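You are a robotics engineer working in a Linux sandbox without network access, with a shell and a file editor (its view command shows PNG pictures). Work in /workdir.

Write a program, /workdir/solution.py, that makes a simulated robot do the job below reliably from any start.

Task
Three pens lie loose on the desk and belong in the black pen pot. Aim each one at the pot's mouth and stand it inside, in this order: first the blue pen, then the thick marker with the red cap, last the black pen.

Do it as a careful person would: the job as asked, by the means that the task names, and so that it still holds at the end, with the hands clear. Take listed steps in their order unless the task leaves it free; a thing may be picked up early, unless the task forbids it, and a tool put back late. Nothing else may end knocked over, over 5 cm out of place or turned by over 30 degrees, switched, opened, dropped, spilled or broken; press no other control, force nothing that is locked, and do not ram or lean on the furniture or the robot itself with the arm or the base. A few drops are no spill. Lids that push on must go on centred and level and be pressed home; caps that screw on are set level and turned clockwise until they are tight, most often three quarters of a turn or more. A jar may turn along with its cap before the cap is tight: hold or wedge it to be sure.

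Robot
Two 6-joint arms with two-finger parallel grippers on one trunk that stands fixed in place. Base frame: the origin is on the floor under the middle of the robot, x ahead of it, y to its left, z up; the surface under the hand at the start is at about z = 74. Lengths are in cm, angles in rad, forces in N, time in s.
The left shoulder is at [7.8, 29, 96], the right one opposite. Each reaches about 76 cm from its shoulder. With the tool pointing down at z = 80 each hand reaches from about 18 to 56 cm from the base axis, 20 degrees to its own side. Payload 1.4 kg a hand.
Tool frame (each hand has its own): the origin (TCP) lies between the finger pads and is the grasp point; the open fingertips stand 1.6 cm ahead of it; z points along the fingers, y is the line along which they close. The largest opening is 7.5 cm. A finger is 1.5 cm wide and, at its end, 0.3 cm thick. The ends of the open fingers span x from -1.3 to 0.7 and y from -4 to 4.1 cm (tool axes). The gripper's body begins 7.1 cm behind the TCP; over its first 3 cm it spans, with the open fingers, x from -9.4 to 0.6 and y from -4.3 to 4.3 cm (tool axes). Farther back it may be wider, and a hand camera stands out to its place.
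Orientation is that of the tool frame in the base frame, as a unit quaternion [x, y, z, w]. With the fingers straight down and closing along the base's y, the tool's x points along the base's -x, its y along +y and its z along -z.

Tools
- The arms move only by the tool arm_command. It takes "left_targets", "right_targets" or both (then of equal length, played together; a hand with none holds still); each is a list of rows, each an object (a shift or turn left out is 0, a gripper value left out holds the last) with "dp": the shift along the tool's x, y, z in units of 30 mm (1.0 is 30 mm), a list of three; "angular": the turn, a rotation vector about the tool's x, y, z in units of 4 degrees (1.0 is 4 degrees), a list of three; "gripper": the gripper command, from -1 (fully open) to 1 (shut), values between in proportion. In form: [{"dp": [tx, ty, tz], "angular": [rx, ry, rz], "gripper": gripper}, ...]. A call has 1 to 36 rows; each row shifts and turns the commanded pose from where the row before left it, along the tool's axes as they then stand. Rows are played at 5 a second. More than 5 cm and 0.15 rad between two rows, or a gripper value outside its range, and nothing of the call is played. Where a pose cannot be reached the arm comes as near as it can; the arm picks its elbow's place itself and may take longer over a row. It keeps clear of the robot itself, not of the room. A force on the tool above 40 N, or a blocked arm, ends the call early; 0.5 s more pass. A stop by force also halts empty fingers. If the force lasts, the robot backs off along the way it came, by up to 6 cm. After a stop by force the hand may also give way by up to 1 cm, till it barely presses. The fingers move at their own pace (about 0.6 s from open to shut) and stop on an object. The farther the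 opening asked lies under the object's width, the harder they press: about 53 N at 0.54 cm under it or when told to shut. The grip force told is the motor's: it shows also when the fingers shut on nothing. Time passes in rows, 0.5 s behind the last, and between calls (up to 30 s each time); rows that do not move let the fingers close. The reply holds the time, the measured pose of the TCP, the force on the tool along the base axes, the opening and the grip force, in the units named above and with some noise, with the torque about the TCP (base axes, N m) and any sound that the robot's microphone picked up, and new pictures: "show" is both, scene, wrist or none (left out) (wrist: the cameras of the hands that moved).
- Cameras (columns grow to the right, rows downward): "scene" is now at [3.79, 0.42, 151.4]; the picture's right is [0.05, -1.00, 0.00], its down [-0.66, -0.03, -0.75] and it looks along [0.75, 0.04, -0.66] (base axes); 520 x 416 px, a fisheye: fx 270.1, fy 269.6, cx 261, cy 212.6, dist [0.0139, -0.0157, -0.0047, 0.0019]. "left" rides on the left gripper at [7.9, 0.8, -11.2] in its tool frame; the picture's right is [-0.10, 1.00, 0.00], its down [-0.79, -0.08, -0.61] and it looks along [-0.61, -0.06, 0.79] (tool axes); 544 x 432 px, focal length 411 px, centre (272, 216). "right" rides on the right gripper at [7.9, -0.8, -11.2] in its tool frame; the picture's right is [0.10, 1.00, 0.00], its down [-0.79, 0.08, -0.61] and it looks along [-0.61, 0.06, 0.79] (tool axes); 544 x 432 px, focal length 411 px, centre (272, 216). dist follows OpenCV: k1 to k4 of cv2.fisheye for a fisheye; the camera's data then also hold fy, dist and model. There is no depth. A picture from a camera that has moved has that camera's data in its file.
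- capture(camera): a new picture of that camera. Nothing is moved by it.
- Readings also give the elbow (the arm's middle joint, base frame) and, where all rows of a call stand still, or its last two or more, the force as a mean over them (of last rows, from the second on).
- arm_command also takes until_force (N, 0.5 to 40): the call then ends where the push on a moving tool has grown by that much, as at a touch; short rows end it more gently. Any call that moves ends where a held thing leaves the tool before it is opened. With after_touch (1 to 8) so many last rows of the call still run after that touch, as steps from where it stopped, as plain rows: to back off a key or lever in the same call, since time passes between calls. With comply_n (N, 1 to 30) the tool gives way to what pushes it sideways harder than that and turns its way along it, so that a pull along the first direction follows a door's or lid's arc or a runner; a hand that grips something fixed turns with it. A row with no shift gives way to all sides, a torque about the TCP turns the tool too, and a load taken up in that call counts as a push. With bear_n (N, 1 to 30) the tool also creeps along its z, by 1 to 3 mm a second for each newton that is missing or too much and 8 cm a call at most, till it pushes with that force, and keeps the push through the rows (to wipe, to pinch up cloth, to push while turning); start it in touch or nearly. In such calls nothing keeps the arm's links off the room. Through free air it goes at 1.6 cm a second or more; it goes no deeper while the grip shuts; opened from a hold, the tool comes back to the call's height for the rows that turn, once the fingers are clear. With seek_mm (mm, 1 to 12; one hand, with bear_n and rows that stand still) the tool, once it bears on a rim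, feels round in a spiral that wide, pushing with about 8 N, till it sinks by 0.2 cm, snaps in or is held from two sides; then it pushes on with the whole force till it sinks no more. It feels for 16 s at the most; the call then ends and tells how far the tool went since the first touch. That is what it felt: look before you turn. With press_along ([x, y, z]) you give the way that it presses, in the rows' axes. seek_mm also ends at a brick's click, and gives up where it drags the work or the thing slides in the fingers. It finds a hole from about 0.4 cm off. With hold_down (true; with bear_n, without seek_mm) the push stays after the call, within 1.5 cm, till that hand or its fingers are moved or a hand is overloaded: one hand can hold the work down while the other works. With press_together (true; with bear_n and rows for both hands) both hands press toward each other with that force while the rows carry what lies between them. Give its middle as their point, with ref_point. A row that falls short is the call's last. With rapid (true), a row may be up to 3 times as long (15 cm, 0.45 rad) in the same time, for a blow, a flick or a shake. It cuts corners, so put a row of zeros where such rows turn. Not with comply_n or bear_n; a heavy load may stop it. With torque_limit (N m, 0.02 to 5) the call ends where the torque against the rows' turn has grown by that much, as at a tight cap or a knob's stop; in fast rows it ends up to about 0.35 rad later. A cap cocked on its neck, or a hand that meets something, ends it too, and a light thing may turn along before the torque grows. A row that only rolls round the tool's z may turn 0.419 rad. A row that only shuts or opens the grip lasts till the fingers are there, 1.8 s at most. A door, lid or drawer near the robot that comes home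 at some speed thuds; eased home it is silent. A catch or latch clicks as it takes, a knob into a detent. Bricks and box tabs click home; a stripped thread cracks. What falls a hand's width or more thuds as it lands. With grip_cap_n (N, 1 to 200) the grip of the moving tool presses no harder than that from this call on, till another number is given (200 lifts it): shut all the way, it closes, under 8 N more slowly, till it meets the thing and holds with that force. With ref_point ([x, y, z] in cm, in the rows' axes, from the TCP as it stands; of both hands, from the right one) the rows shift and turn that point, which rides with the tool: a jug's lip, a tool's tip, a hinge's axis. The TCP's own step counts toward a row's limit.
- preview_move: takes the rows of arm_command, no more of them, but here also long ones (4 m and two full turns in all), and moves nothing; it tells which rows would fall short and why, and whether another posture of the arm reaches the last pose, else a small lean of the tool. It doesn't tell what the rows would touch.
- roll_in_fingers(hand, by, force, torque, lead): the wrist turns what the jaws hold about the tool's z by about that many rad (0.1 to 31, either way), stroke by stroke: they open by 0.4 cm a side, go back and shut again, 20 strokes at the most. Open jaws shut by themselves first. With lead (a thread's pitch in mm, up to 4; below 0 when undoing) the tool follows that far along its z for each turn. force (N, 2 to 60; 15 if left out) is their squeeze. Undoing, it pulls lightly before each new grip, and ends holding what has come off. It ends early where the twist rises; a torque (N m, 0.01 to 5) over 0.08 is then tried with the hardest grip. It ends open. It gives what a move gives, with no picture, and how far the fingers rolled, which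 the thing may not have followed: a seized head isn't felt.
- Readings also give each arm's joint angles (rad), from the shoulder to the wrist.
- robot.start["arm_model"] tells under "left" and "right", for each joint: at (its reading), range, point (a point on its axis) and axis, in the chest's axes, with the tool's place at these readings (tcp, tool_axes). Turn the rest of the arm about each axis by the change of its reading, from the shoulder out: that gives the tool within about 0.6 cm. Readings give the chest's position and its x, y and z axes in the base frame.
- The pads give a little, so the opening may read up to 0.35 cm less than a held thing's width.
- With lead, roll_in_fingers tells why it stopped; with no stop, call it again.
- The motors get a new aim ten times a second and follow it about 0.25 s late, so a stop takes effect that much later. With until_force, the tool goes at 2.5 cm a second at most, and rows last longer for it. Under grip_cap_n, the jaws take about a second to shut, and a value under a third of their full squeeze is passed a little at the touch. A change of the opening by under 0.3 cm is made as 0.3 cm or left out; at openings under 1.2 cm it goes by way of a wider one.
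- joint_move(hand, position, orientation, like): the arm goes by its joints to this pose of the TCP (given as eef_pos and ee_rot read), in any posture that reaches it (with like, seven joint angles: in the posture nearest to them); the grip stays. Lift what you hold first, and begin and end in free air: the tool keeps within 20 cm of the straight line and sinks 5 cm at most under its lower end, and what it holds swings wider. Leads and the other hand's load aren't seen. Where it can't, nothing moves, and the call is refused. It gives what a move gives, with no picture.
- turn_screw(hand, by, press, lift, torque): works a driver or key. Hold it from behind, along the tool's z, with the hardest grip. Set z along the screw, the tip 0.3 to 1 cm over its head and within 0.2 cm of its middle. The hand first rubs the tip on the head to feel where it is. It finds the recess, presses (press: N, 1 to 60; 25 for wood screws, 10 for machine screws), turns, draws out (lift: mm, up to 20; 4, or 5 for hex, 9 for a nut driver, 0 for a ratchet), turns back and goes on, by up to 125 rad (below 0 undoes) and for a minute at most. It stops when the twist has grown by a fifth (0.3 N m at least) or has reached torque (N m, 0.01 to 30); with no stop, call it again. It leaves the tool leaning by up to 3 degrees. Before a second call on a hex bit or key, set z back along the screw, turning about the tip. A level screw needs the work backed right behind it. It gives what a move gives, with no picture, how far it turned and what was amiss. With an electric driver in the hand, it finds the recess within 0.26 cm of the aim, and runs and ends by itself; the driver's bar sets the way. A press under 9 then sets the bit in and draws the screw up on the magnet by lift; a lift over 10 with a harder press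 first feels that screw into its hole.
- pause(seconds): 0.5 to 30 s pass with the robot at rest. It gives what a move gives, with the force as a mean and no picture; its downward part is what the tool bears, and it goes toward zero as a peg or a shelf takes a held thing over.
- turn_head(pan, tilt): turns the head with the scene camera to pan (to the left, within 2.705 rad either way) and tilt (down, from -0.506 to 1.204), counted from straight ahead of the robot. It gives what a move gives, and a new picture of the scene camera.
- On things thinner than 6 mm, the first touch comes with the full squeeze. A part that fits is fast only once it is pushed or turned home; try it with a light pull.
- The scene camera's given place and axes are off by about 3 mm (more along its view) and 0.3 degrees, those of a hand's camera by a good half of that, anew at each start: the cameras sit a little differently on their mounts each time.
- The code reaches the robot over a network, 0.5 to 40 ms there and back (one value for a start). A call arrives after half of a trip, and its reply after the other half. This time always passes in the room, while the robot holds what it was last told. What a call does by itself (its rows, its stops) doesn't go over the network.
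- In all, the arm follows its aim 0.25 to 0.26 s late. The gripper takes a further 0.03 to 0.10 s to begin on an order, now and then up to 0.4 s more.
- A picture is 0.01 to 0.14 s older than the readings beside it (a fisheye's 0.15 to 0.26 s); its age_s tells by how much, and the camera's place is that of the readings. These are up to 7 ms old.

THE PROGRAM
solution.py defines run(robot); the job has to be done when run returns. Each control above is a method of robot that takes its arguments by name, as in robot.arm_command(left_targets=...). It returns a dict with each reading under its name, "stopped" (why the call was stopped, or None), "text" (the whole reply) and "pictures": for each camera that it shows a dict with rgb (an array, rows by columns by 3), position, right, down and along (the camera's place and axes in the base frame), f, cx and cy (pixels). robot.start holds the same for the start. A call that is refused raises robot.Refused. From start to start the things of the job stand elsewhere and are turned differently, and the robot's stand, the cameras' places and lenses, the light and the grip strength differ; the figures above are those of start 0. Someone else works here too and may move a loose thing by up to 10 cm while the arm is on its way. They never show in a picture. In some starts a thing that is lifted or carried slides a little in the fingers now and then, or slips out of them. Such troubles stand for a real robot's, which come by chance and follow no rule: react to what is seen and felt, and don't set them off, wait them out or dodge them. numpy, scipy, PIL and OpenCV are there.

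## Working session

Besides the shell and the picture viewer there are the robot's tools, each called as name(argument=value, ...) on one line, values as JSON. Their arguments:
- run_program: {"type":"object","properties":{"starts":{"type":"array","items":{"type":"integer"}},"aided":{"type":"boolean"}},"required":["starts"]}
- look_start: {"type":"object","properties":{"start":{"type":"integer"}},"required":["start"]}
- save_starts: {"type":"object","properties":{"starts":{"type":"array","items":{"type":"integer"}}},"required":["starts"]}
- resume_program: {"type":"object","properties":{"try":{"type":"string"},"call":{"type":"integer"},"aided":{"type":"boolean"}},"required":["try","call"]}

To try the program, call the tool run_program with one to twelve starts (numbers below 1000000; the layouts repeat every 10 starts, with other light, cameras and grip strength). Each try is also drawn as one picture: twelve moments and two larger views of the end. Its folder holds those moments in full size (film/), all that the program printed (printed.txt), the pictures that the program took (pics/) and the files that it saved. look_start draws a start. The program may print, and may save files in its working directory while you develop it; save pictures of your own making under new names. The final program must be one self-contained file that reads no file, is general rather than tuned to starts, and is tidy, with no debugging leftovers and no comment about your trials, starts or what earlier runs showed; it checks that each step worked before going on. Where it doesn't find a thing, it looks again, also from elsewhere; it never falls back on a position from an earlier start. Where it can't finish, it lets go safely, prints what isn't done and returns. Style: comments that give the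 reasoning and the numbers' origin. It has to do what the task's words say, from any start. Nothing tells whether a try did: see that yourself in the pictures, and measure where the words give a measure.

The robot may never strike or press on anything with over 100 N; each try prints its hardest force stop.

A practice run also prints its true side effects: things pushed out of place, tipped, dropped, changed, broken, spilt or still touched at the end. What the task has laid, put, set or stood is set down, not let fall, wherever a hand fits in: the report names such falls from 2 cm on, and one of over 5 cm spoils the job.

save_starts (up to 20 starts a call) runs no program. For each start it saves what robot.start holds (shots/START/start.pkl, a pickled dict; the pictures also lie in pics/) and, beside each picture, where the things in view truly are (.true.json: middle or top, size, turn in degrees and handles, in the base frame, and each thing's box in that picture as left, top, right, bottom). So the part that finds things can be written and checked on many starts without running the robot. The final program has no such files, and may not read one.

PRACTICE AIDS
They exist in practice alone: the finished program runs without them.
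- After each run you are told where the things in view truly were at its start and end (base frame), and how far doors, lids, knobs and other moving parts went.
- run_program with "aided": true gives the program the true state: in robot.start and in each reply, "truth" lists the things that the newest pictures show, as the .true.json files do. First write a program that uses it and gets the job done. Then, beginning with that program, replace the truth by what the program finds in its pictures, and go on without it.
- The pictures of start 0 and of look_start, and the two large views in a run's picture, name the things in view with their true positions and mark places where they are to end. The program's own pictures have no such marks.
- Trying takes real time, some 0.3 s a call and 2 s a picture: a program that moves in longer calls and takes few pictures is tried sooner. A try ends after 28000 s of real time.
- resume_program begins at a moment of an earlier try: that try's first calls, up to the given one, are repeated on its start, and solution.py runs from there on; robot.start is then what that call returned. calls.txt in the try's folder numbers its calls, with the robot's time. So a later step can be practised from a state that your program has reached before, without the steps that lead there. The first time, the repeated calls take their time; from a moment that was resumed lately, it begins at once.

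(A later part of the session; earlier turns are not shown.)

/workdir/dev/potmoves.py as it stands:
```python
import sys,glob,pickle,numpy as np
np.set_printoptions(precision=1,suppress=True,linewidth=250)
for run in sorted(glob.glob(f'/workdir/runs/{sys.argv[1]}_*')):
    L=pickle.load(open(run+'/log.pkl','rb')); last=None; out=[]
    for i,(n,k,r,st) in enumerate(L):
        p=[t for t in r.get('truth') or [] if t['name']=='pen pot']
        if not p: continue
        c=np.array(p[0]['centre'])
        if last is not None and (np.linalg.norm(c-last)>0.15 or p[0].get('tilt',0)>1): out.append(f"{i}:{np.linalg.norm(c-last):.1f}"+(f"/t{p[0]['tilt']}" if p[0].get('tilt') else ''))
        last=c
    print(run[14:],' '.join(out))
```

run_program(starts=[60,61,62,63,64,65,66,67,68,69], aided=true)

```text
start 60: the program ran to its end; ended at 414 s after 299 calls; force stops 0; side effects: none; picture: runs/014_start60/film.png
truly, at the start (base frame, cm): pen middle [50.5, -5.5, 74.5], turned -90.0 degrees; pen pot middle [54.0, 5.0, 78.9], turned -90.0 degrees; marker pen middle [60.6, -7.2, 74.9], turned 99.0 degrees; pen middle [51.1, 16.4, 74.5], turned -15.0 degrees
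truly, at the end (base frame, cm): pen middle [55.8, 5.9, 81.1], turned 7.0 degrees; pen pot middle [54.1, 5.1, 78.9], turned -91.0 degrees; marker pen middle [54.2, 4.4, 81.1], turned 33.0 degrees; pen middle [52.9, 4.9, 80.4], turned -110.0 degrees; keyboard middle [56.5, -40.0, 75.3], turned -88.0 degrees
(22) STAGED blue  <grip right flip3 al0.0 t0 l-15 sk30 c5.47>
(37)    held 0.88
(116) STAGED marke <grip right flip0 al0.0 t-5 l-30 sk30 c5.56>
(121) Looking again: the marker with the red cap is no longer where it was seen.
(186) STAGED black <grip left flip3 al0.0 t-25 l15 sk-30 c5.62>
(200)    held 0.85
(299) All three pens stand in the pot.

start 61: the program ran to its end; ended at 530 s after 390 calls; force stops 0; side effects: none; picture: runs/014_start61/film.png
truly, at the start (base frame, cm): pen middle [54.8, -12.4, 74.5], turned -108.0 degrees; pen pot middle [63.1, -1.5, 78.9], turned 92.0 degrees; marker pen middle [66.1, -10.2, 74.9], turned -13.0 degrees; pen middle [58.0, 14.8, 74.5], turned 177.0 degrees
truly, at the end (base frame, cm): pen middle [63.8, -1.7, 80.2], turned 153.0 degrees; pen pot middle [63.4, -1.6, 78.9], turned 93.0 degrees; marker pen middle [62.7, -2.9, 81.1], turned 173.0 degrees; pen middle [62.7, -0.6, 80.3], turned 0.0 degrees
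(22) STAGED blue  <grip right flip0 al-2.2 t-30 l-15 sk-30 c5.77>
(37)    held 0.99
(115) STAGED marke <grip right flip3 al2.4 t-30 l-30 sk30 c5.92>
(133) Looking again: the fingers did not close on the marker with the red cap.
(143) Looking again: the right arm can't reach.
(230) STAGED black <grip left flip0 al4.4 t-25 l15 sk-30 c5.77>
(243) Looking again: the fingers did not close on the black pen.
(390) All three pens stand in the pot.

start 62: the program ran to its end; ended at 435 s after 307 calls; force stops 0; side effects: none; picture: runs/014_start62/film.png
truly, at the start (base frame, cm): pen middle [47.5, -9.6, 74.5], turned 157.0 degrees; pen pot middle [54.0, 0.0, 78.9], turned -90.0 degrees; marker pen middle [58.5, -13.5, 74.9], turned -90.0 degrees; pen middle [50.5, 13.5, 74.5], turned -90.0 degrees; keyboard middle [56.5, -45.0, 75.3], turned -88.0 degrees
truly, at the end (base frame, cm): pen middle [55.3, -0.2, 80.3], turned -133.0 degrees; pen pot middle [54.3, 0.1, 78.9], turned -90.0 degrees; marker pen middle [53.7, 0.3, 81.2], turned 169.0 degrees; pen middle [53.8, 1.5, 80.5], turned 5.0 degrees; keyboard middle [56.5, -45.0, 75.3], turned -88.0 degrees
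(22) STAGED blue  <grip right flip3 al0.0 t0 l15 sk-30 c5.47>
(39)    held 0.86
(115) STAGED marke <grip right flip3 al0.0 t-5 l-30 sk30 c5.48>
(130) Looking again: the fingers did not close on the marker with the red cap.
(223) STAGED black <grip left flip3 al0.0 t-5 l15 sk-30 c5.46>
(237)    held 0.86
(307) All three pens stand in the pot.

start 63: the program ran to its end; ended at 440 s after 299 calls; force stops 0; side effects: none; picture: runs/014_start63/film.png
truly, at the start (base frame, cm): pen middle [50.5, -15.5, 74.5], turned -90.0 degrees; pen pot middle [54.0, -5.0, 78.9], turned -90.0 degrees; marker pen middle [59.6, -14.7, 74.9], turned -148.0 degrees; pen middle [48.1, 9.3, 74.5], turned 69.0 degrees
truly, at the end (base frame, cm): pen middle [56.5, -6.0, 81.1], turned 121.0 degrees; pen pot middle [55.5, -4.2, 78.9], turned -88.0 degrees; marker pen middle [55.0, -2.0, 81.2], turned -145.0 degrees; pen middle [53.8, -3.3, 80.9], turned 113.0 degrees; keyboard middle [56.5, -50.0, 75.3], turned -88.0 degrees
(22) STAGED blue  <grip right flip0 al4.4 t-25 l-15 sk-30 c6.22>
(37)    held 0.81
(59) Looking again: the blue pen is no longer where it was seen.
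(120) STAGED marke <grip right flip0 al4.8 t-25 l-30 sk0 c2.79>
(141)    held 1.68
(211) STAGED black <grip left flip3 al0.0 t5 l-15 sk-30 c5.50>
(226)    held 0.87
(299) All three pens stand in the pot.

start 64: the program ran to its end; ended at 537 s after 357 calls; force stops 0; side effects: none; picture: runs/014_start64/film.png
truly, at the start (base frame, cm): pen middle [55.5, -10.5, 74.5], turned -90.0 degrees; pen pot middle [59.0, 0.0, 78.9], turned -90.0 degrees; marker pen middle [65.2, -11.6, 74.9], turned -16.0 degrees; pen middle [56.3, 12.6, 74.5], turned -19.0 degrees
truly, at the end (base frame, cm): pen middle [61.1, -1.2, 81.0], turned -65.0 degrees; pen pot middle [60.0, 0.7, 78.9], turned -91.0 degrees; marker pen middle [60.5, 1.1, 80.5], turned -154.0 degrees; pen middle [58.5, 1.2, 80.5], turned 56.0 degrees
(22) STAGED blue  <grip right flip0 al4.4 t-25 l-15 sk-30 c6.91>
(35)    held 0.8
(117) STAGED marke <grip right flip0 al-4.8 t-5 l30 sk-30 c6.83>
(130) Looking again: the right arm stopped (short of its aim).
(132) Looking again: the right arm stopped (short of its aim).
(144) Looking again: the right arm can't reach.
(197) Looking again: the right arm stopped (stopped in row 7 (right hand): the held thing left the tool; the commanded pose is now the measured one).
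(208) Looking again: the marker with the red cap is no longer where it was seen.
(272) STAGED black <grip left flip0 al4.4 t-15 l-15 sk0 c2.64>
(286)    held 0.98
(357) All three pens stand in the pot.

start 65: the program ran to its end; ended at 532 s after 347 calls; force stops 1, the hardest at 40 N; side effects: none; picture: runs/014_start65/film.png
truly, at the start (base frame, cm): pen middle [42.4, -1.2, 74.5], turned 90.0 degrees; pen pot middle [49.8, 5.3, 78.9], turned 169.0 degrees; marker pen middle [52.7, -3.5, 74.9], turned 11.0 degrees; pen middle [49.1, 20.0, 74.5], turned -176.0 degrees; keyboard middle [51.5, -40.0, 75.3], turned -88.0 degrees; sponge middle [63.8, -16.0, 75.6]; black headphones middle [73.4, -30.0, 78.3], turned -90.0 degrees; snack bar middle [76.5, -17.2, 75.0], turned -6.0 degrees; mug middle [65.0, 12.0, 78.7], turned 110.0 degrees
truly, at the end (base frame, cm): pen middle [52.1, 5.3, 80.2], turned 144.0 degrees; pen pot middle [51.7, 5.8, 78.9], turned 168.0 degrees; marker pen middle [52.9, 6.9, 81.1], turned 8.0 degrees; pen middle [50.4, 5.8, 80.4], turned -63.0 degrees; keyboard middle [51.5, -40.0, 75.3], turned -88.0 degrees
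(22) STAGED blue  <grip left flip0 al4.4 t5 l-15 sk-30 c5.63>
(36)    held 0.56
(67) Looking again: the left arm stopped (stopped in row 7 (left hand): the held thing left the tool; the commanded pose is now the measured one).
(79) Looking again: the blue pen is no longer where it was seen.
(142) STAGED marke <grip right flip3 al4.8 t-40 l30 sk30 c6.74>
(158) Looking again: the right arm stopped (stopped in row 1 (right hand): the force on the tool passed its limit at 40 N (the readings are from after the stop); the commanded pose is now the measured one).
(178) Looking again: the right arm stopped (stopped in row 8 (right hand): the held thing left the tool; the commanded pose is now the measured one).
(268) STAGED black <grip left flip3 al-2.2 t0 l15 sk0 c2.47>
(284)    held 0.88
(347) All three pens stand in the pot.

start 66: the program ran to its end; ended at 405 s after 280 calls; force stops 0; side effects: none; picture: runs/014_start66/film.png
truly, at the start (base frame, cm): pen middle [48.2, -10.3, 74.5], turned -39.0 degrees; pen pot middle [54.0, 0.0, 78.9], turned -90.0 degrees; marker pen middle [59.6, -13.7, 74.9], turned 88.0 degrees; pen middle [48.2, 12.9, 74.5], turned -175.0 degrees
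truly, at the end (base frame, cm): pen middle [54.0, 0.5, 80.2], turned -82.0 degrees; pen pot middle [54.6, 0.0, 78.9], turned -90.0 degrees; marker pen middle [52.7, -0.5, 81.2], turned 13.0 degrees; pen middle [55.3, 2.1, 81.0], turned -64.0 degrees; keyboard middle [56.5, -45.0, 75.3], turned -88.0 degrees
(22) STAGED blue  <grip right flip3 al0.0 t0 l-15 sk30 c5.42>
(34) Looking again: the fingers did not close on the blue pen.
(97) STAGED marke <grip right flip0 al0.0 t-5 l-30 sk30 c5.48>
(105) Looking again: the right arm stopped (short of its aim).
(107) Looking again: the right arm stopped (short of its aim).
(194) STAGED black <grip left flip0 al4.4 t0 l15 sk30 c5.61>
(208)    held 0.78
(280) All three pens stand in the pot.

start 67: the program ran to its end; ended at 463 s after 320 calls; force stops 0; side effects: none; picture: runs/014_start67/film.png
truly, at the start (base frame, cm): pen middle [45.5, -10.5, 74.5], turned -90.0 degrees; pen pot middle [49.0, 0.0, 78.9], turned -90.0 degrees; marker pen middle [55.1, -10.9, 74.9], turned 14.0 degrees; pen middle [43.5, 14.5, 74.5], turned -80.0 degrees; mug middle [65.0, 7.0, 78.7], turned 110.0 degrees; sponge middle [63.8, -21.0, 75.6]
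truly, at the end (base frame, cm): pen middle [50.5, 2.1, 81.1], turned 65.0 degrees; pen pot middle [49.2, 0.2, 78.9], turned -90.0 degrees; marker pen middle [49.8, 0.2, 80.5], turned -25.0 degrees; pen middle [47.1, 0.1, 81.1], turned 143.0 degrees; keyboard middle [51.5, -45.0, 75.3], turned -88.0 degrees
(22) STAGED blue  <grip right flip3 al0.0 t-10 l0 sk30 c3.38>
(37)    held 0.88
(70) Looking again: the right arm stopped (stopped in row 6 (right hand): the held thing left the tool; the commanded pose is now the measured one).
(133) STAGED marke <grip right flip3 al0.0 t-5 l-30 sk-30 c5.45>
(146) Looking again: the fingers did not close on the marker with the red cap.
(234) STAGED black <grip left flip3 al0.0 t-5 l-15 sk30 c5.42>
(248)    held 0.88
(320) All three pens stand in the pot.

start 68: the program ran to its end; ended at 437 s after 313 calls; force stops 0; side effects: none; picture: runs/014_start68/film.png
truly, at the start (base frame, cm): pen middle [50.5, -15.5, 74.5], turned -90.0 degrees; pen pot middle [54.0, -5.0, 78.9], turned -90.0 degrees; marker pen middle [58.3, -17.5, 74.9], turned -104.0 degrees; pen middle [47.6, 7.5, 74.5], turned -56.0 degrees
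truly, at the end (base frame, cm): pen middle [55.3, -4.5, 80.3], turned 59.0 degrees; pen pot middle [54.6, -4.7, 78.9], turned -90.0 degrees; marker pen middle [54.0, -3.6, 80.6], turned 57.0 degrees; pen middle [55.9, -6.8, 81.3], turned -65.0 degrees; keyboard middle [56.5, -50.0, 75.3], turned -88.0 degrees
(22) STAGED blue  <grip right flip3 al0.0 t0 l-15 sk30 c5.45>
(36)    held 0.88
(109) STAGED marke <grip right flip0 al4.8 t-20 l30 sk-30 c5.72>
(124)    held 1.67
(125) Looking again: the right arm stopped (stopped in row 4 (right hand): the held thing left the tool; the commanded pose is now the measured one).
(218) STAGED black <grip left flip3 al2.2 t0 l-15 sk-30 c5.47>
(237)    held 0.88
(313) All three pens stand in the pot.

start 69: the program ran to its end; ended at 455 s after 293 calls; force stops 0; side effects: none; picture: runs/014_start69/film.png
truly, at the start (base frame, cm): pen middle [49.5, -10.6, 74.5], turned -38.0 degrees; pen pot middle [54.0, 0.0, 78.9], turned -90.0 degrees; marker pen middle [58.5, -13.5, 74.9], turned -90.0 degrees; pen middle [47.9, 12.7, 74.5], turned -92.0 degrees
truly, at the end (base frame, cm): pen middle [54.8, 0.4, 80.3], turned -113.0 degrees; pen pot middle [54.3, 0.1, 78.9], turned -90.0 degrees; marker pen middle [53.3, 0.2, 81.2], turned 130.0 degrees; pen middle [52.4, 1.4, 80.7], turned 46.0 degrees; keyboard middle [56.5, -45.0, 75.3], turned -88.0 degrees
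(24) STAGED blue  <grip right flip3 al0.0 t0 l-15 sk30 c5.42>
(29) Looking again: the blue pen is no longer where it was seen.
(48) Looking again: the right arm stopped (stopped in row 7 (right hand): the held thing left the tool; the commanded pose is now the measured one).
(107) STAGED marke <grip right flip0 al0.0 t-10 l30 sk30 c5.52>
(120) Looking again: the right arm stopped (stopped in row 1 (right hand): the held thing left the tool; the commanded pose is now the measured one).
(208) STAGED black <grip left flip0 al0.0 t0 l-15 sk-30 c5.46>
(222)    held 0.88
(293) All three pens stand in the pot.
```

```bash
cd /workdir/dev; python3 potmoves.py 014; cat calls.py; python3 calls.py 014_start66 98 110; python3 calls.py 014_start64 118 146;  python3 calls.py 014_start65 143 161
```

```text
014_start60 
014_start61 220:0.2
014_start62 105:0.2
014_start63 36:0.8 110:0.2 142:0.7
014_start64 34:0.4 106:0.2 261:0.3 344:0.2
014_start65 131:0.3 148:0.3 150:1.0 152:0.3
014_start66 87:0.2 269:0.2
014_start67 123:0.3 225:0.2
014_start68 98:0.2 99:0.2 208:0.2
014_start69 97:0.2
import sys,pickle,numpy as np
np.set_printoptions(precision=1,suppress=True,linewidth=250)
L=pickle.load(open(f'/workdir/runs/{sys.argv[1]}/log.pkl','rb'))
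for i in range(int(sys.argv[2]),min(int(sys.argv[3])+1,len(L))):
    n,k,r,st=L[i]; h='left' if 'left_targets' in k else 'right' if 'right_targets' in k else None
    s=f"{i} t{r.get('t',0):.1f} "+(f"{h[0]}{len(k[h+'_targets'])} {np.array(r[h+'_eef_pos'])} w{r[h+'_opening']} g{r[h+'_finger_force']} F{np.array(r[h+'_contact_force'])}" if h else n)
    if r.get('pictures'): s+=' PIC'
    s+=' | '+' '.join(f"{t['name'][-3:] if t['name']!='marker pen' else 'mark'}{np.array(t['centre'])}/{t.get('yaw'):.0f}/{t.get('tilt',0)}" for t in r.get('truth') or [] if 'pen' in t['name'])
    print(s, r.get('stopped') or '')
98 t162.0 r15 [ 57.4 -13.9  84.3] w7.46 g0.0 F[-5.3 -1.4 -0.3] | pen[54.1  0.7 80.2]/-91/66 pot[54.2  0.1 78.9]/-90/0 mark[ 59.6 -13.7  74.9]/88/0 pen[48.2 12.9 74.5]/-175/0 
99 t162.7 r1 [ 57.4 -13.9  84.3] w7.46 g0.1 F[-4.4 -1.   0.2] PIC | pen[54.1  0.7 80.2]/-91/66 pot[54.2  0.1 78.9]/-90/0 mark[ 59.6 -13.7  74.9]/88/0 pen[48.2 12.9 74.5]/-175/0 
100 t164.9 r1 [ 57.4 -13.9  84.3] w3.97 g0.0 F[-2.2 -1.3  0.1] | pen[54.1  0.7 80.2]/-91/66 pot[54.2  0.1 78.9]/-90/0 mark[ 59.6 -13.7  74.9]/88/0 pen[48.2 12.9 74.5]/-175/0 
101 t166.8 r7 [ 59.5 -12.8  79.3] w3.97 g0.2 F[-6.  -1.1  1.1] | pen[54.1  0.7 80.2]/-91/66 pot[54.2  0.1 78.9]/-90/0 mark[ 59.6 -13.7  74.9]/88/0 pen[48.2 12.9 74.5]/-175/0 
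102 t167.6 r1 [ 59.5 -12.8  79.3] w3.97 g0.2 F[-6.2 -1.4  1.3] PIC | pen[54.1  0.7 80.2]/-91/66 pot[54.2  0.1 78.9]/-90/0 mark[ 59.6 -13.7  74.9]/88/0 pen[48.2 12.9 74.5]/-175/0 
103 t168.9 r4 [ 60.2 -12.8  78.2] w3.97 g0.1 F[-1.3 -0.1  3.2] | pen[54.1  0.7 80.2]/-91/66 pot[54.2  0.1 78.9]/-90/0 mark[ 59.9 -13.7  74.9]/88/4 pen[48.2 12.9 74.5]/-175/0 
104 t169.6 r1 [ 60.8 -12.8  78.3] w3.95 g0.0 F[5.  1.6 3. ] | pen[54.1  0.7 80.2]/-91/66 pot[54.2  0.1 78.9]/-90/0 mark[ 60.3 -13.7  74.8]/88/28 pen[48.2 12.9 74.5]/-175/0 
105 t170.4 r1 [ 60.6 -12.8  78.3] w3.95 g0.0 F[7.4 2.3 2.7] | pen[54.1  0.7 80.2]/-91/66 pot[54.2  0.1 78.9]/-90/0 mark[ 60.2 -13.7  74.8]/87/20 pen[48.2 12.9 74.5]/-175/0 
106 t171.1 r1 [ 60.6 -12.8  78.4] w4.41 g0.1 F[2.3 0.6 4.4] | pen[54.1  0.7 80.2]/-91/66 pot[54.2  0.1 78.9]/-90/0 mark[ 60.1 -13.7  74.9]/87/18 pen[48.2 12.9 74.5]/-175/0 
107 t173.0 r7 [ 58.3 -13.3  79.9] w4.43 g0.0 F[ 3.3  0.9 -3.9] | pen[54.1  0.7 80.2]/-91/66 pot[54.2  0.1 78.9]/-90/0 mark[ 59.6 -13.7  74.9]/87/18 pen[48.2 12.9 74.5]/-175/0 
108 t176.9 r16 [ 26.5 -31.7 100.7] w4.43 g0.0 F[ 0.8 -0.8  2.7] | pen[54.1  0.7 80.2]/-91/66 pot[54.2  0.1 78.9]/-90/0 mark[ 59.6 -13.7  74.9]/87/18 pen[48.2 12.9 74.5]/-175/0 
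109 t177.9 r1 [ 26.4 -31.7 100.8] w7.5 g0.3 F[2.7 0.  1.8] | pen[54.1  0.7 80.2]/-91/66 pot[54.2  0.1 78.9]/-90/0 mark[ 59.6 -13.7  74.9]/87/18 pen[48.2 12.9 74.5]/-175/0 
110 t0.0 capture PIC | pen[54.1  0.7 80.2]/-91/66 pot[54.2  0.1 78.9]/-90/0 mark[ 59.6 -13.7  74.9]/87/18 pen[48.2 12.9 74.5]/-175/0 
118 t186.3 r23 [ 59.4 -10.7  85.1] w7.5 g0.1 F[-5.2 -2.   0.7] | pen[60.5 -1.6 81. ]/-62/81 pot[59.4  0.3 78.9]/-88/0 mark[ 65.2 -11.6  74.9]/-16/0 pen[56.3 12.6 74.5]/-19/0 
119 t187.1 r1 [ 59.4 -10.7  85.1] w7.5 g0.1 F[-5.6 -0.8  0.6] PIC | pen[60.5 -1.6 81. ]/-62/81 pot[59.4  0.3 78.9]/-88/0 mark[ 65.2 -11.6  74.9]/-16/0 pen[56.3 12.6 74.5]/-19/0 
120 t188.8 r1 [ 59.6 -10.6  85.2] w3.77 g0.1 F[-4.7 -1.4  0.3] | pen[60.5 -1.6 81. ]/-62/81 pot[59.4  0.3 78.9]/-88/0 mark[ 65.2 -11.6  74.9]/-16/0 pen[56.3 12.6 74.5]/-19/0 
121 t190.6 r6 [59.9 -9.2 80.4] w3.77 g0.2 F[-4.3 -1.4  2. ] | pen[60.5 -1.6 81. ]/-62/81 pot[59.4  0.3 78.9]/-88/0 mark[ 65.2 -11.6  74.9]/-16/0 pen[56.3 12.6 74.5]/-19/0 
122 t191.3 r1 [59.9 -9.2 80.4] w3.77 g0.1 F[-4.9 -1.9  1.6] PIC | pen[60.5 -1.6 81. ]/-62/81 pot[59.4  0.3 78.9]/-88/0 mark[ 65.2 -11.6  74.9]/-16/0 pen[56.3 12.6 74.5]/-19/0 
123 t192.7 r4 [60.6 -9.1 79. ] w3.77 g0.0 F[-10.5  -2.8   5.2] | pen[60.5 -1.6 81. ]/-62/81 pot[59.4  0.3 78.9]/-88/0 mark[ 65.7 -11.3  74.9]/-17/5 pen[56.3 12.6 74.5]/-19/0 
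124 t193.4 r1 [60.6 -9.3 78.2] w3.77 g0.0 F[0.6 0.2 1.3] | pen[60.5 -1.6 81. ]/-62/81 pot[59.4  0.3 78.9]/-88/0 mark[ 65.9 -11.5  74.8]/-21/36 pen[56.3 12.6 74.5]/-19/0 
125 t194.1 r1 [60.4 -9.4 77.9] w3.76 g0.1 F[5.4 2.7 3.1] | pen[60.5 -1.6 81. ]/-62/81 pot[59.4  0.3 78.9]/-88/0 mark[ 65.9 -11.5  74.8]/-21/36 pen[56.3 12.6 74.5]/-19/0 
126 t194.9 r1 [60.4 -9.4 77.9] w3.76 g0.1 F[3.8 1.5 5.6] | pen[60.5 -1.6 81. ]/-62/81 pot[59.4  0.3 78.9]/-88/0 mark[ 65.9 -11.5  74.8]/-21/36 pen[56.3 12.6 74.5]/-19/0 
127 t195.6 r1 [60.4 -9.4 77.8] w3.76 g0.0 F[0.9 2.5 6.4] | pen[60.5 -1.6 81. ]/-62/81 pot[59.4  0.3 78.9]/-88/0 mark[ 65.9 -11.5  74.8]/-21/36 pen[56.3 12.6 74.5]/-19/0 
128 t196.3 r1 [60.3 -9.4 77.8] w3.76 g0.1 F[-0.3 -0.3  8. ] | pen[60.5 -1.6 81. ]/-62/81 pot[59.4  0.3 78.9]/-88/0 mark[ 65.9 -11.5  74.8]/-21/36 pen[56.3 12.6 74.5]/-19/0 
129 t197.1 r1 [60.3 -9.4 77.8] w3.76 g0.0 F[-0.7  0.1  8.9] | pen[60.5 -1.6 81. ]/-62/81 pot[59.4  0.3 78.9]/-88/0 mark[ 65.9 -11.5  74.8]/-21/36 pen[56.3 12.6 74.5]/-19/0 
130 t197.8 r1 [60.3 -9.4 77.7] w3.76 g0.0 F[-2.1 -0.2 10.3] | pen[60.5 -1.6 81. ]/-62/81 pot[59.4  0.3 78.9]/-88/0 mark[ 65.9 -11.5  74.8]/-21/36 pen[56.3 12.6 74.5]/-19/0 
131 t198.7 r1 [60.4 -9.3 77.9] w4.25 g0.1 F[-3.4 -0.4 10.6] | pen[60.5 -1.6 81. ]/-62/81 pot[59.4  0.3 78.9]/-88/0 mark[ 65.9 -11.5  74.8]/-21/36 pen[56.3 12.6 74.5]/-19/0 
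132 t200.7 r7 [59.1 -9.8 79.2] w4.26 g0.0 F[ 4.9  1.7 -1.9] | pen[60.5 -1.6 81. ]/-62/81 pot[59.4  0.3 78.9]/-88/0 mark[ 65.9 -11.5  74.8]/-21/36 pen[56.3 12.6 74.5]/-19/0 
133 t201.4 r1 [59.  -9.8 79.2] w4.76 g0.1 F[ 3.   1.7 -1.7] | pen[60.5 -1.6 81. ]/-62/81 pot[59.4  0.3 78.9]/-88/0 mark[ 65.9 -11.5  74.8]/-21/36 pen[56.3 12.6 74.5]/-19/0 
134 t203.3 r7 [ 58.2 -10.2  83.6] w4.76 g0.0 F[-4.2 -0.4 -1.4] | pen[60.5 -1.6 81. ]/-62/81 pot[59.4  0.3 78.9]/-88/0 mark[ 65.9 -11.5  74.8]/-21/36 pen[56.3 12.6 74.5]/-19/0 
135 t208.9 r24 [ 27.2 -32.3 100.8] w4.76 g0.0 F[2.6 0.2 1.4] | pen[60.5 -1.6 81. ]/-62/81 pot[59.4  0.3 78.9]/-88/0 mark[ 65.9 -11.5  74.8]/-21/36 pen[56.3 12.6 74.5]/-19/0 
136 t209.8 r1 [ 27.2 -32.5 100.8] w7.46 g0.2 F[1.7 0.  1.9] | pen[60.5 -1.6 81. ]/-62/81 pot[59.4  0.3 78.9]/-88/0 mark[ 65.9 -11.5  74.8]/-21/36 pen[56.3 12.6 74.5]/-19/0 
137 t0.0 capture PIC | pen[60.5 -1.6 81. ]/-62/81 pot[59.4  0.3 78.9]/-88/0 mark[ 65.9 -11.5  74.8]/-21/36 pen[56.3 12.6 74.5]/-19/0 
138 t216.1 r18 [ 62.2 -10.6  85.7] w7.46 g0.2 F[-7.  -2.4  0.5] | pen[60.5 -1.6 81. ]/-62/81 pot[59.4  0.3 78.9]/-88/0 mark[ 65.9 -11.5  74.8]/-21/36 pen[56.3 12.6 74.5]/-19/0 
139 t216.8 r1 [ 62.2 -10.6  85.7] w7.46 g0.0 F[-5.9 -2.9 -0.3] PIC | pen[60.5 -1.6 81. ]/-62/81 pot[59.4  0.3 78.9]/-88/0 mark[ 65.9 -11.5  74.8]/-21/36 pen[56.3 12.6 74.5]/-19/0 
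140 t218.6 r1 [ 62.3 -10.5  85.6] w3.86 g0.2 F[-7.4 -2.9 -0.2] | pen[60.5 -1.6 81. ]/-62/81 pot[59.4  0.3 78.9]/-88/0 mark[ 65.9 -11.5  74.8]/-21/36 pen[56.3 12.6 74.5]/-19/0 
141 t220.5 r7 [64.5 -9.8 80.4] w3.86 g0.0 F[-9.3 -2.6 -0.1] | pen[60.5 -1.6 81. ]/-62/81 pot[59.4  0.3 78.9]/-88/0 mark[ 65.9 -11.5  74.8]/-21/36 pen[56.3 12.6 74.5]/-19/0 
142 t221.2 r1 [64.5 -9.8 80.4] w3.86 g0.1 F[-8.6 -2.3  0.1] PIC | pen[60.5 -1.6 81. ]/-62/81 pot[59.4  0.3 78.9]/-88/0 mark[ 65.9 -11.5  74.8]/-21/36 pen[56.3 12.6 74.5]/-19/0 
143 t222.5 r2 [ 64.2 -10.2  78.4] w3.86 g0.1 F[-1.5  0.2 -2.3] | pen[60.5 -1.6 81. ]/-62/81 pot[59.4  0.3 78.9]/-88/0 mark[ 65.9 -11.5  74.8]/-21/36 pen[56.3 12.6 74.5]/-19/0 
144 t223.2 r1 [ 64.6 -10.2  79. ] w3.86 g0.1 F[-5.4 -0.8  0.3] PIC | pen[60.5 -1.6 81. ]/-62/81 pot[59.4  0.3 78.9]/-88/0 mark[ 65.9 -11.5  74.8]/-21/36 pen[56.3 12.6 74.5]/-19/0 
145 t224.3 r1 [ 64.8 -10.1  78.9] w4.36 g0.1 F[ 6.9  3.7 -0.6] | pen[60.5 -1.6 81. ]/-62/81 pot[59.4  0.3 78.9]/-88/0 mark[ 65.9 -11.5  74.8]/-21/36 pen[56.3 12.6 74.5]/-19/0 
146 t226.2 r7 [ 64.3 -10.5  84.2] w4.36 g0.0 F[-3.8 -0.7 -1. ] | pen[60.5 -1.6 81. ]/-62/81 pot[59.4  0.3 78.9]/-88/0 mark[ 65.9 -11.5  74.8]/-21/36 pen[56.3 12.6 74.5]/-19/0 
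143 t246.0 r15 [46.4 -5.5 83.5] w7.5 g0.0 F[ 0.4 -0.6  2.1] | pen[50.4  4.7 80.2]/145/57 pot[50.1  5.2 78.9]/169/0 mark[52.7 -3.5 74.9]/11/0 pen[49.1 20.  74.5]/-176/0 
144 t246.8 r1 [46.4 -5.5 83.5] w7.5 g0.0 F[0.4 0.2 1.2] PIC | pen[50.4  4.7 80.2]/145/57 pot[50.1  5.2 78.9]/169/0 mark[52.7 -3.5 74.9]/11/0 pen[49.1 20.  74.5]/-176/0 
145 t247.8 r1 [46.2 -5.4 83.4] w3.81 g0.1 F[-1.1 -1.1  1. ] | pen[50.4  4.7 80.2]/145/57 pot[50.1  5.2 78.9]/169/0 mark[52.7 -3.5 74.9]/11/0 pen[49.1 20.  74.5]/-176/0 
146 t249.7 r7 [48.  -4.7 78.4] w3.81 g0.0 F[-3.8 -3.   3.2] | pen[50.4  4.7 80.2]/145/57 pot[50.1  5.2 78.9]/169/0 mark[52.7 -3.5 74.9]/11/0 pen[49.1 20.  74.5]/-176/0 
147 t250.4 r1 [48.  -4.7 78.4] w3.81 g0.2 F[-2.6 -1.   1.5] PIC | pen[50.4  4.7 80.2]/145/57 pot[50.1  5.2 78.9]/169/0 mark[52.7 -3.5 74.9]/11/0 pen[49.1 20.  74.5]/-176/0 
148 t251.6 r3 [49.9 -3.3 78.9] w3.81 g0.1 F[-2.4 -2.8  1.6] | pen[50.8  4.8 80.2]/144/57 pot[50.4  5.3 78.9]/169/0 mark[52.7 -3.5 74.9]/11/0 pen[49.1 20.  74.5]/-176/0 
149 t252.4 r1 [49.9 -3.3 78.9] w3.81 g0.1 F[-3.3 -2.2  1.7] PIC | pen[50.8  4.8 80.2]/144/57 pot[50.4  5.3 78.9]/169/0 mark[52.7 -3.5 74.9]/11/0 pen[49.1 20.  74.5]/-176/0 
150 t253.8 r4 [49.5 -3.9 76.6] w3.81 g0.0 F[-2.4 -2.8  2.1] | pen[51.6  5.1 80.2]/143/57 pot[51.3  5.7 78.9]/168/0 mark[52.7 -3.5 74.9]/11/0 pen[49.1 20.  74.5]/-176/0 
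151 t254.5 r1 [49.5 -3.7 76.4] w3.81 g0.1 F[-1.2 -2.1  1.3] | pen[51.8  5.2 80.2]/143/57 pot[51.4  5.7 78.9]/168/0 mark[52.7 -3.5 74.9]/11/0 pen[49.1 20.  74.5]/-176/0 
152 t255.2 r1 [49.4 -3.8 76. ] w3.81 g0.0 F[ 0.  -0.3  2.2] | pen[52.   5.2 80.2]/144/57 pot[51.7  5.8 78.9]/168/0 mark[52.7 -3.5 74.9]/11/0 pen[49.1 20.  74.5]/-176/0 
153 t256.0 r1 [49.4 -3.7 75.9] w3.79 g0.1 F[0.4 0.7 4.5] | pen[52.   5.2 80.2]/144/57 pot[51.7  5.8 78.9]/168/0 mark[52.7 -3.5 74.9]/11/0 pen[49.1 20.  74.5]/-176/0 
154 t256.7 r1 [49.5 -3.9 75.9] w3.79 g0.0 F[-1.8 -0.4  8.1] | pen[52.   5.2 80.2]/144/57 pot[51.7  5.8 78.9]/168/0 mark[52.7 -3.5 74.9]/11/0 pen[49.1 20.  74.5]/-176/0 
155 t257.5 r1 [49.4 -3.8 75.9] w3.77 g0.2 F[-3.1 -0.1  6.7] | pen[52.   5.2 80.2]/144/57 pot[51.7  5.8 78.9]/168/0 mark[52.7 -3.5 74.9]/11/0 pen[49.1 20.  74.5]/-176/0 
156 t258.2 r1 [49.4 -3.8 75.9] w3.77 g0.0 F[-4.5 -1.3 10.2] | pen[52.   5.2 80.2]/144/57 pot[51.7  5.8 78.9]/168/0 mark[52.7 -3.5 74.9]/11/0 pen[49.1 20.  74.5]/-176/0 
157 t259.0 r1 [49.4 -3.8 75.8] w3.77 g0.0 F[-5.8 -2.7 11.8] | pen[52.   5.2 80.2]/144/57 pot[51.7  5.8 78.9]/168/0 mark[52.7 -3.5 74.9]/11/0 pen[49.1 20.  74.5]/-176/0 
158 t260.2 r1 [49.4 -3.5 75.6] w2.36 g0.0 F[-0.1 -0.4  0.1] | pen[52.1  5.2 80.2]/144/57 pot[51.7  5.8 78.9]/168/0 mark[52.6 -3.  74.9]/11/18 pen[49.1 20.  74.5]/-176/0 stopped in row 1 (right hand): the force on the tool passed its limit at 40 N (the readings are from after the stop); the commanded pose is now the measured one
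159 t260.9 r1 [49.5 -3.7 75.7] w2.96 g0.0 F[-0.8 -0.5  2.3] | pen[52.1  5.2 80.2]/144/57 pot[51.7  5.8 78.9]/168/0 mark[52.6 -3.  74.9]/11/18 pen[49.1 20.  74.5]/-176/0 
160 t262.9 r7 [49.1 -4.  80.2] w2.98 g0.0 F[ 3.4  3.2 -2.8] | pen[52.1  5.2 80.2]/144/57 pot[51.7  5.8 78.9]/168/0 mark[52.8 -3.8 74.8]/11/36 pen[49.1 20.  74.5]/-176/0 
161 t266.9 r17 [ 25.9 -31.2  99.6] w2.98 g0.0 F[ 0.6  1.4 -1.5] | pen[52.1  5.2 80.2]/144/57 pot[51.7  5.8 78.9]/168/0 mark[52.8 -3.8 74.8]/11/36 pen[49.1 20.  74.5]/-176/0 
```

```bash
cd /workdir; grep -E "^\[(13[0-9]|14[0-9]|15[0-9]|16[0-5])[] ]|Looking" runs/014_start64/trace.txt | grep -E "plan_grip|refine|Looking|pick|feel|marke" | cut -c1-170; echo; grep -E "^\[(13[0-9]|14[0-9]|15[0-9]|16[0-5])[] ]|Looking" runs/014_start61/trace.txt | grep -E "plan_grip|refine|Looking|pick|feel|marke" | cut -c1-170; cd dev; python3 calls.py 014_start63 30 38; python3 calls.py 014_start63 138 144;  python3 calls.py 014_start66 28 36; python3 calls.py 014_start61 236 244
```

```text
Looking again: the right arm stopped (short of its aim).
Looking again: the right arm stopped (short of its aim).
[137 t210] find_pen  -> <marke [ 66.18 -10.97  74.9 ] [ 0.93 -0.36  0.  ] s0.72> 
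[137 t210] plan_grip  -> <grip right flip0 al-4.8 t5 l-20 sk0 cinf> 
[137 t210] plan_grip  -> <grip right flip3 al2.4 t-25 l-15 sk0 c1.04> 
[139] refine <marke [ 66.75 -11.56  74.9 ] [ 0.94 -0.35  0.  ] s0.81> moved [ 0.58 -0.59  0.  ] 1.1 deg
[142] refine <marke [ 67.47 -11.78  74.9 ] [ 0.93 -0.36  0.  ] s0.74> moved [ 0.72 -0.22  0.  ] -0.7 deg
[144] refine <marke [ 68.43 -12.07  74.9 ] [ 0.93 -0.37  0.  ] s0.73> moved [ 0.96 -0.29  0.  ] -0.7 deg
Looking again: the right arm can't reach.
[149 t232] find_pen  -> <marke [ 66.23 -10.99  74.9 ] [ 0.94 -0.35  0.  ] s0.72> 
[150 t235] plan_grip  -> <grip right flip0 al-4.8 t5 l-20 sk0 cinf> 
[150 t235] plan_grip  -> <grip right flip3 al-2.4 t-40 l-10 sk0 c1.14> 
[152] refine <marke [ 67.31 -12.39  74.9 ] [ 0.96 -0.27  0.  ] s0.62> moved [ 1.08 -1.4   0.  ] 4.5 deg
[152 t241] plan_grip  -> <grip right flip3 al2.4 t-35 l-5 sk0 c0.93> 
[155] refine <marke [ 67.51 -11.7   74.9 ] [ 0.93 -0.38  0.  ] s0.74> moved [0.19 0.69 0.  ] -6.4 deg
[155 t246] plan_grip  -> <grip right flip3 al2.4 t-30 l-10 sk0 c1.29> 
[157] refine <marke [ 68.2  -11.98  74.9 ] [ 0.94 -0.35  0.  ] s0.70> moved [ 0.69 -0.28  0.  ] 1.9 deg
[157 t248] plan_grip  -> <grip right flip3 al0.0 t-40 l-10 sk0 c0.91> 
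[159] refine <marke [ 69.02 -12.29  74.9 ] [ 0.9  -0.44  0.  ] s0.62> moved [ 0.82 -0.3   0.  ] -6.0 deg
[159 t250] plan_grip  -> <grip right flip3 al0.0 t-40 l-15 sk0 c1.26> 
Looking again: the right arm stopped (stopped in row 7 (right hand): the held thing left the tool; the commanded pose is now the measured one).
Looking again: the marker with the red cap is no longer where it was seen.

[131 t190] feel_way right@[ 63.41 -11.17  76.28] w3.8 -> -0.28 
Looking again: the fingers did not close on the marker with the red cap.
[138 t202] find_pen  -> <marke [66.82 -8.51 74.9 ] [ 0.99 -0.14  0.  ] s0.73> 
[138 t202] plan_grip  -> <grip right flip0 al-4.8 t5 l-20 sk0 cinf> 
[138 t202] plan_grip  -> <grip right flip3 al-4.8 t-40 l-25 sk0 c3.42> 
[140] refine <marke [67.73 -7.84 74.9 ] [ 0.99 -0.12  0.  ] s0.53> moved [0.91 0.67 0.  ] 1.1 deg
[143] refine <marke [68.33 -8.1  74.9 ] [ 1.   -0.08  0.  ] s0.73> moved [ 0.6  -0.26  0.  ] 1.9 deg
Looking again: the right arm can't reach.
[146 t219] find_pen  -> <marke [66.97 -8.42 74.9 ] [ 0.99 -0.12  0.  ] s0.74> 
[146 t219] plan_grip  -> <grip right flip0 al-4.8 t5 l-20 sk0 cinf> 
[146 t219] plan_grip  -> <grip right flip3 al-4.8 t-40 l-25 sk0 c3.77> 
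[148] refine <marke [67.39 -8.59 74.9 ] [ 0.99 -0.12  0.  ] s0.52> moved [ 0.42 -0.17  0.  ] 0.4 deg
[151] refine <marke [67.75 -8.21 74.9 ] [ 0.99 -0.1   0.  ] s0.75> moved [0.36 0.37 0.  ] 0.7 deg
[156 t235] feel_way right@[71.47 -9.11 76.23] w3.71 -> -0.29 
[159 t240] pick  ->  right@[70.55 -9.4  78.38] w1.91 <marke [ 3.84  0.   -1.72] [-0.77  0.    0.64] s0.75>
[164 t249] feel_way right@[41.01 15.58 76.4 ] w1.9 -> -0.35 
Looking again: the fingers did not close on the black pen.
30 t62.7 r1 [ 50.1 -19.4  76.7] w3.01 g0.0 F[0.5 0.4 1.8] | pen[ 50.5 -15.5  74.5]/-91/0 pot[54.  -5.  78.9]/-90/0 mark[ 59.6 -14.7  74.9]/-148/0 pen[48.1  9.3 74.5]/69/0 
31 t63.5 r1 [ 50.1 -19.5  76.4] w3.01 g0.1 F[1.6 0.  2.7] | pen[ 50.5 -15.5  74.5]/-91/0 pot[54.  -5.  78.9]/-90/0 mark[ 59.6 -14.7  74.9]/-148/0 pen[48.1  9.3 74.5]/69/0 
32 t64.2 r1 [ 50.1 -19.6  76.2] w3.01 g0.0 F[ 0.5 -1.   2.1] | pen[ 50.5 -15.5  74.5]/-91/0 pot[54.  -5.  78.9]/-90/0 mark[ 59.6 -14.7  74.9]/-148/0 pen[48.1  9.3 74.5]/69/0 
33 t65.0 r1 [ 50.1 -19.6  76. ] w2.99 g0.1 F[-0.5 -0.2  3.6] | pen[ 50.4 -15.5  74.5]/-91/0 pot[54.  -5.  78.9]/-90/0 mark[ 59.6 -14.7  74.9]/-148/0 pen[48.1  9.3 74.5]/69/0 
34 t65.7 r1 [ 50.1 -19.6  76. ] w2.99 g0.0 F[ 2.  -0.1  5. ] | pen[ 50.4 -15.5  74.5]/-91/0 pot[54.  -5.  78.9]/-90/0 mark[ 59.6 -14.7  74.9]/-148/0 pen[48.1  9.3 74.5]/69/0 
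35 t66.4 r1 [ 50.1 -19.6  76. ] w2.99 g0.1 F[-3.   1.1  5.2] | pen[ 50.4 -15.5  74.5]/-91/0 pot[54.  -5.  78.9]/-90/0 mark[ 59.6 -14.7  74.9]/-148/0 pen[48.1  9.3 74.5]/69/0 
36 t68.2 r1 [ 50.4 -19.5  75.8] w0.81 g38.4 F[-4.6 -0.1  4.6] | pen[ 52.5 -15.9  74.6]/-128/27 pot[54.7 -4.6 78.9]/-83/0 mark[ 59.6 -14.7  74.9]/-148/0 pen[48.1  9.3 74.5]/69/0 
37 t70.1 r7 [ 48.9 -19.7  78.6] w0.81 g37.3 F[ 0.7 -0.5 -2.1] | pen[ 51.  -16.3  77.2]/-128/28 pot[54.7 -4.6 78.9]/-83/0 mark[ 59.6 -14.7  74.9]/-148/0 pen[48.1  9.3 74.5]/69/0 
38 t75.4 r21 [37.2 10.  80.5] w0.81 g38.1 F[-4.9 -4.2  0.8] | pen[36.5 14.6 78.9]/-81/12 pot[54.7 -4.6 78.9]/-83/0 mark[ 59.6 -14.7  74.9]/-148/0 pen[48.1  9.3 74.5]/69/0 
138 t216.2 r1 [ 55.2 -16.   76.4] w3.68 g0.0 F[ 2.4 -0.6  4.3] | pen[56.1 -6.4 81.1]/125/93 pot[54.9 -4.7 78.9]/-83/0 mark[ 59.  -13.7  74.8]/-156/54 pen[48.1  9.3 74.5]/69/0 
139 t217.0 r1 [ 55.2 -16.   76.3] w3.68 g0.0 F[-8.3  0.   8. ] | pen[56.1 -6.4 81.1]/125/93 pot[54.9 -4.7 78.9]/-83/0 mark[ 59.  -13.7  74.8]/-156/54 pen[48.1  9.3 74.5]/69/0 
140 t218.7 r1 [ 55.6 -16.1  75.9] w1.68 g26.4 F[-4.8 -0.7  5.4] | pen[56.1 -6.4 81.1]/125/93 pot[54.9 -4.7 78.9]/-83/0 mark[ 59.  -13.7  74.8]/-155/55 pen[48.1  9.3 74.5]/69/0 
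141 t220.7 r7 [ 54.2 -16.3  78.6] w1.68 g25.9 F[ 6.5 -0.3 -1.8] | pen[56.1 -6.4 81.1]/125/93 pot[54.9 -4.7 78.9]/-83/0 mark[ 57.6 -14.   77.2]/-155/54 pen[48.1  9.3 74.5]/69/0 
142 t226.8 r25 [38.6 10.2 81.1] w1.68 g26.1 F[ 0.6 -1.3  0.7] | pen[56.4 -5.9 81.1]/121/93 pot[55.3 -4.1 78.9]/-88/0 mark[39.1 15.  79.3]/-99/84 pen[48.1  9.3 74.5]/69/0 
143 t228.3 r5 [38.7 10.1 77. ] w1.68 g26.3 F[-3.6 -3.4  1.6] | pen[56.4 -5.9 81.1]/121/93 pot[55.3 -4.1 78.9]/-88/0 mark[39.2 14.9 75.2]/-99/85 pen[48.1  9.3 74.5]/69/0 
144 t229.1 r1 [38.8 10.3 76.8] w1.68 g25.9 F[-4.6 -5.9  1.1] | pen[56.4 -5.9 81.1]/121/93 pot[55.3 -4.1 78.9]/-88/0 mark[39.4 15.1 75.1]/-99/85 pen[48.1  9.3 74.5]/69/0 
28 t61.7 r4 [48.2 -9.1 76.9] w3.0 g0.0 F[3.1 0.6 0.7] | pen[ 48.2 -10.3  74.5]/-39/0 pot[54.   0.  78.9]/-90/0 mark[ 59.6 -13.7  74.9]/88/0 pen[48.2 12.9 74.5]/-175/0 
29 t62.4 r1 [48.2 -9.  76.8] w3.0 g0.1 F[6.7 1.7 3.2] | pen[ 48.2 -10.3  74.5]/-39/0 pot[54.   0.  78.9]/-90/0 mark[ 59.6 -13.7  74.9]/88/0 pen[48.2 12.9 74.5]/-175/0 
30 t63.1 r1 [48.2 -9.  76.8] w3.0 g0.0 F[7.1 1.3 3.8] | pen[ 48.2 -10.3  74.5]/-39/2 pot[54.   0.  78.9]/-90/0 mark[ 59.6 -13.7  74.9]/88/0 pen[48.2 12.9 74.5]/-175/0 
31 t63.9 r1 [48.2 -9.  76.8] w3.0 g0.1 F[3.9 1.  5.9] | pen[ 48.2 -10.3  74.5]/-39/2 pot[54.   0.  78.9]/-90/0 mark[ 59.6 -13.7  74.9]/88/0 pen[48.2 12.9 74.5]/-175/0 
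32 t64.6 r1 [48.1 -9.1 76.8] w3.0 g0.1 F[4.9 0.9 6.4] | pen[ 48.2 -10.3  74.5]/-39/3 pot[54.   0.  78.9]/-90/0 mark[ 59.6 -13.7  74.9]/88/0 pen[48.2 12.9 74.5]/-175/0 
33 t65.3 r1 [48.1 -9.  76.7] w3.0 g0.0 F[3.6 0.3 7.6] | pen[ 48.2 -10.3  74.5]/-39/2 pot[54.   0.  78.9]/-90/0 mark[ 59.6 -13.7  74.9]/88/0 pen[48.2 12.9 74.5]/-175/0 
34 t67.0 r1 [48.1 -9.1 76.3] w0.0 g8.8 F[ 0.9 -0.2  5.7] | pen[48.6 -8.8 74.6]/-38/64 pot[54.   0.  78.9]/-90/0 mark[ 59.6 -13.7  74.9]/88/0 pen[48.2 12.9 74.5]/-175/0 
35 t68.0 r1 [47.9 -9.1 76. ] w3.0 g0.3 F[ 0.  -2.1  3.5] | pen[49.3 -7.7 74.5]/-38/178 pot[54.   0.  78.9]/-90/0 mark[ 59.6 -13.7  74.9]/88/0 pen[48.2 12.9 74.5]/-175/0 
36 t69.9 r7 [47.2 -9.4 80.3] w3.0 g0.0 F[ 3.2  0.6 -1.6] | pen[49.3 -7.7 74.5]/-38/179 pot[54.   0.  78.9]/-90/0 mark[ 59.6 -13.7  74.9]/88/0 pen[48.2 12.9 74.5]/-175/0 
236 t347.4 l4 [52.7 15.9 76.9] w3.0 g0.1 F[ 0.3 -0.3  1.7] | pen[63.9 -1.6 80.2]/155/55 pot[63.4 -1.6 78.9]/93/0 mark[62.8 -2.8 81.1]/168/90 pen[58.  14.8 74.5]/177/0 
237 t348.1 l1 [52.5 15.9 76.5] w3.0 g0.1 F[ 0.6 -0.6  2. ] | pen[63.9 -1.6 80.2]/155/55 pot[63.4 -1.6 78.9]/93/0 mark[62.8 -2.8 81.1]/168/90 pen[58.  14.8 74.5]/177/0 
238 t348.8 l1 [52.4 16.  76.1] w3.0 g0.2 F[-4.3 -1.3  2.7] | pen[63.9 -1.6 80.2]/155/55 pot[63.4 -1.6 78.9]/93/0 mark[62.8 -2.8 81.1]/168/90 pen[58.  14.8 74.5]/177/0 
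239 t349.5 l1 [52.4 15.9 75.8] w3.0 g0.1 F[0.4 0.6 2.5] | pen[63.9 -1.6 80.2]/155/55 pot[63.4 -1.6 78.9]/93/0 mark[62.8 -2.8 81.1]/168/90 pen[58.  14.8 74.5]/177/0 
240 t350.2 l1 [52.4 16.  75.8] w2.99 g0.0 F[-1.  -0.8  5.2] | pen[63.9 -1.6 80.2]/155/55 pot[63.4 -1.6 78.9]/93/0 mark[62.8 -2.8 81.1]/168/90 pen[58.  14.8 74.5]/177/0 
241 t350.9 l1 [52.4 16.  75.8] w2.99 g0.0 F[-0.8 -0.3  4.8] | pen[63.9 -1.6 80.2]/155/55 pot[63.4 -1.6 78.9]/93/0 mark[62.8 -2.8 81.1]/168/90 pen[58.  14.8 74.5]/177/0 
242 t351.7 l1 [52.4 16.  75.8] w2.99 g0.0 F[-1.   0.6  6.4] | pen[63.9 -1.6 80.2]/155/55 pot[63.4 -1.6 78.9]/93/0 mark[62.8 -2.8 81.1]/168/90 pen[58.  14.8 74.5]/177/0 
243 t353.3 l1 [52.7 16.  75.4] w0.0 g41.5 F[-6.9  0.5  5.3] | pen[63.9 -1.6 80.2]/155/55 pot[63.4 -1.6 78.9]/93/0 mark[62.8 -2.8 81.1]/168/90 pen[58.2 11.4 75.5]/148/159 
244 t354.2 l1 [52.3 15.1 75.8] w2.98 g0.1 F[-2.5 -0.7  6.1] | pen[63.9 -1.6 80.2]/155/55 pot[63.4 -1.6 78.9]/93/0 mark[62.8 -2.8 81.1]/168/90 pen[58.7 12.4 74.6]/157/108 
```

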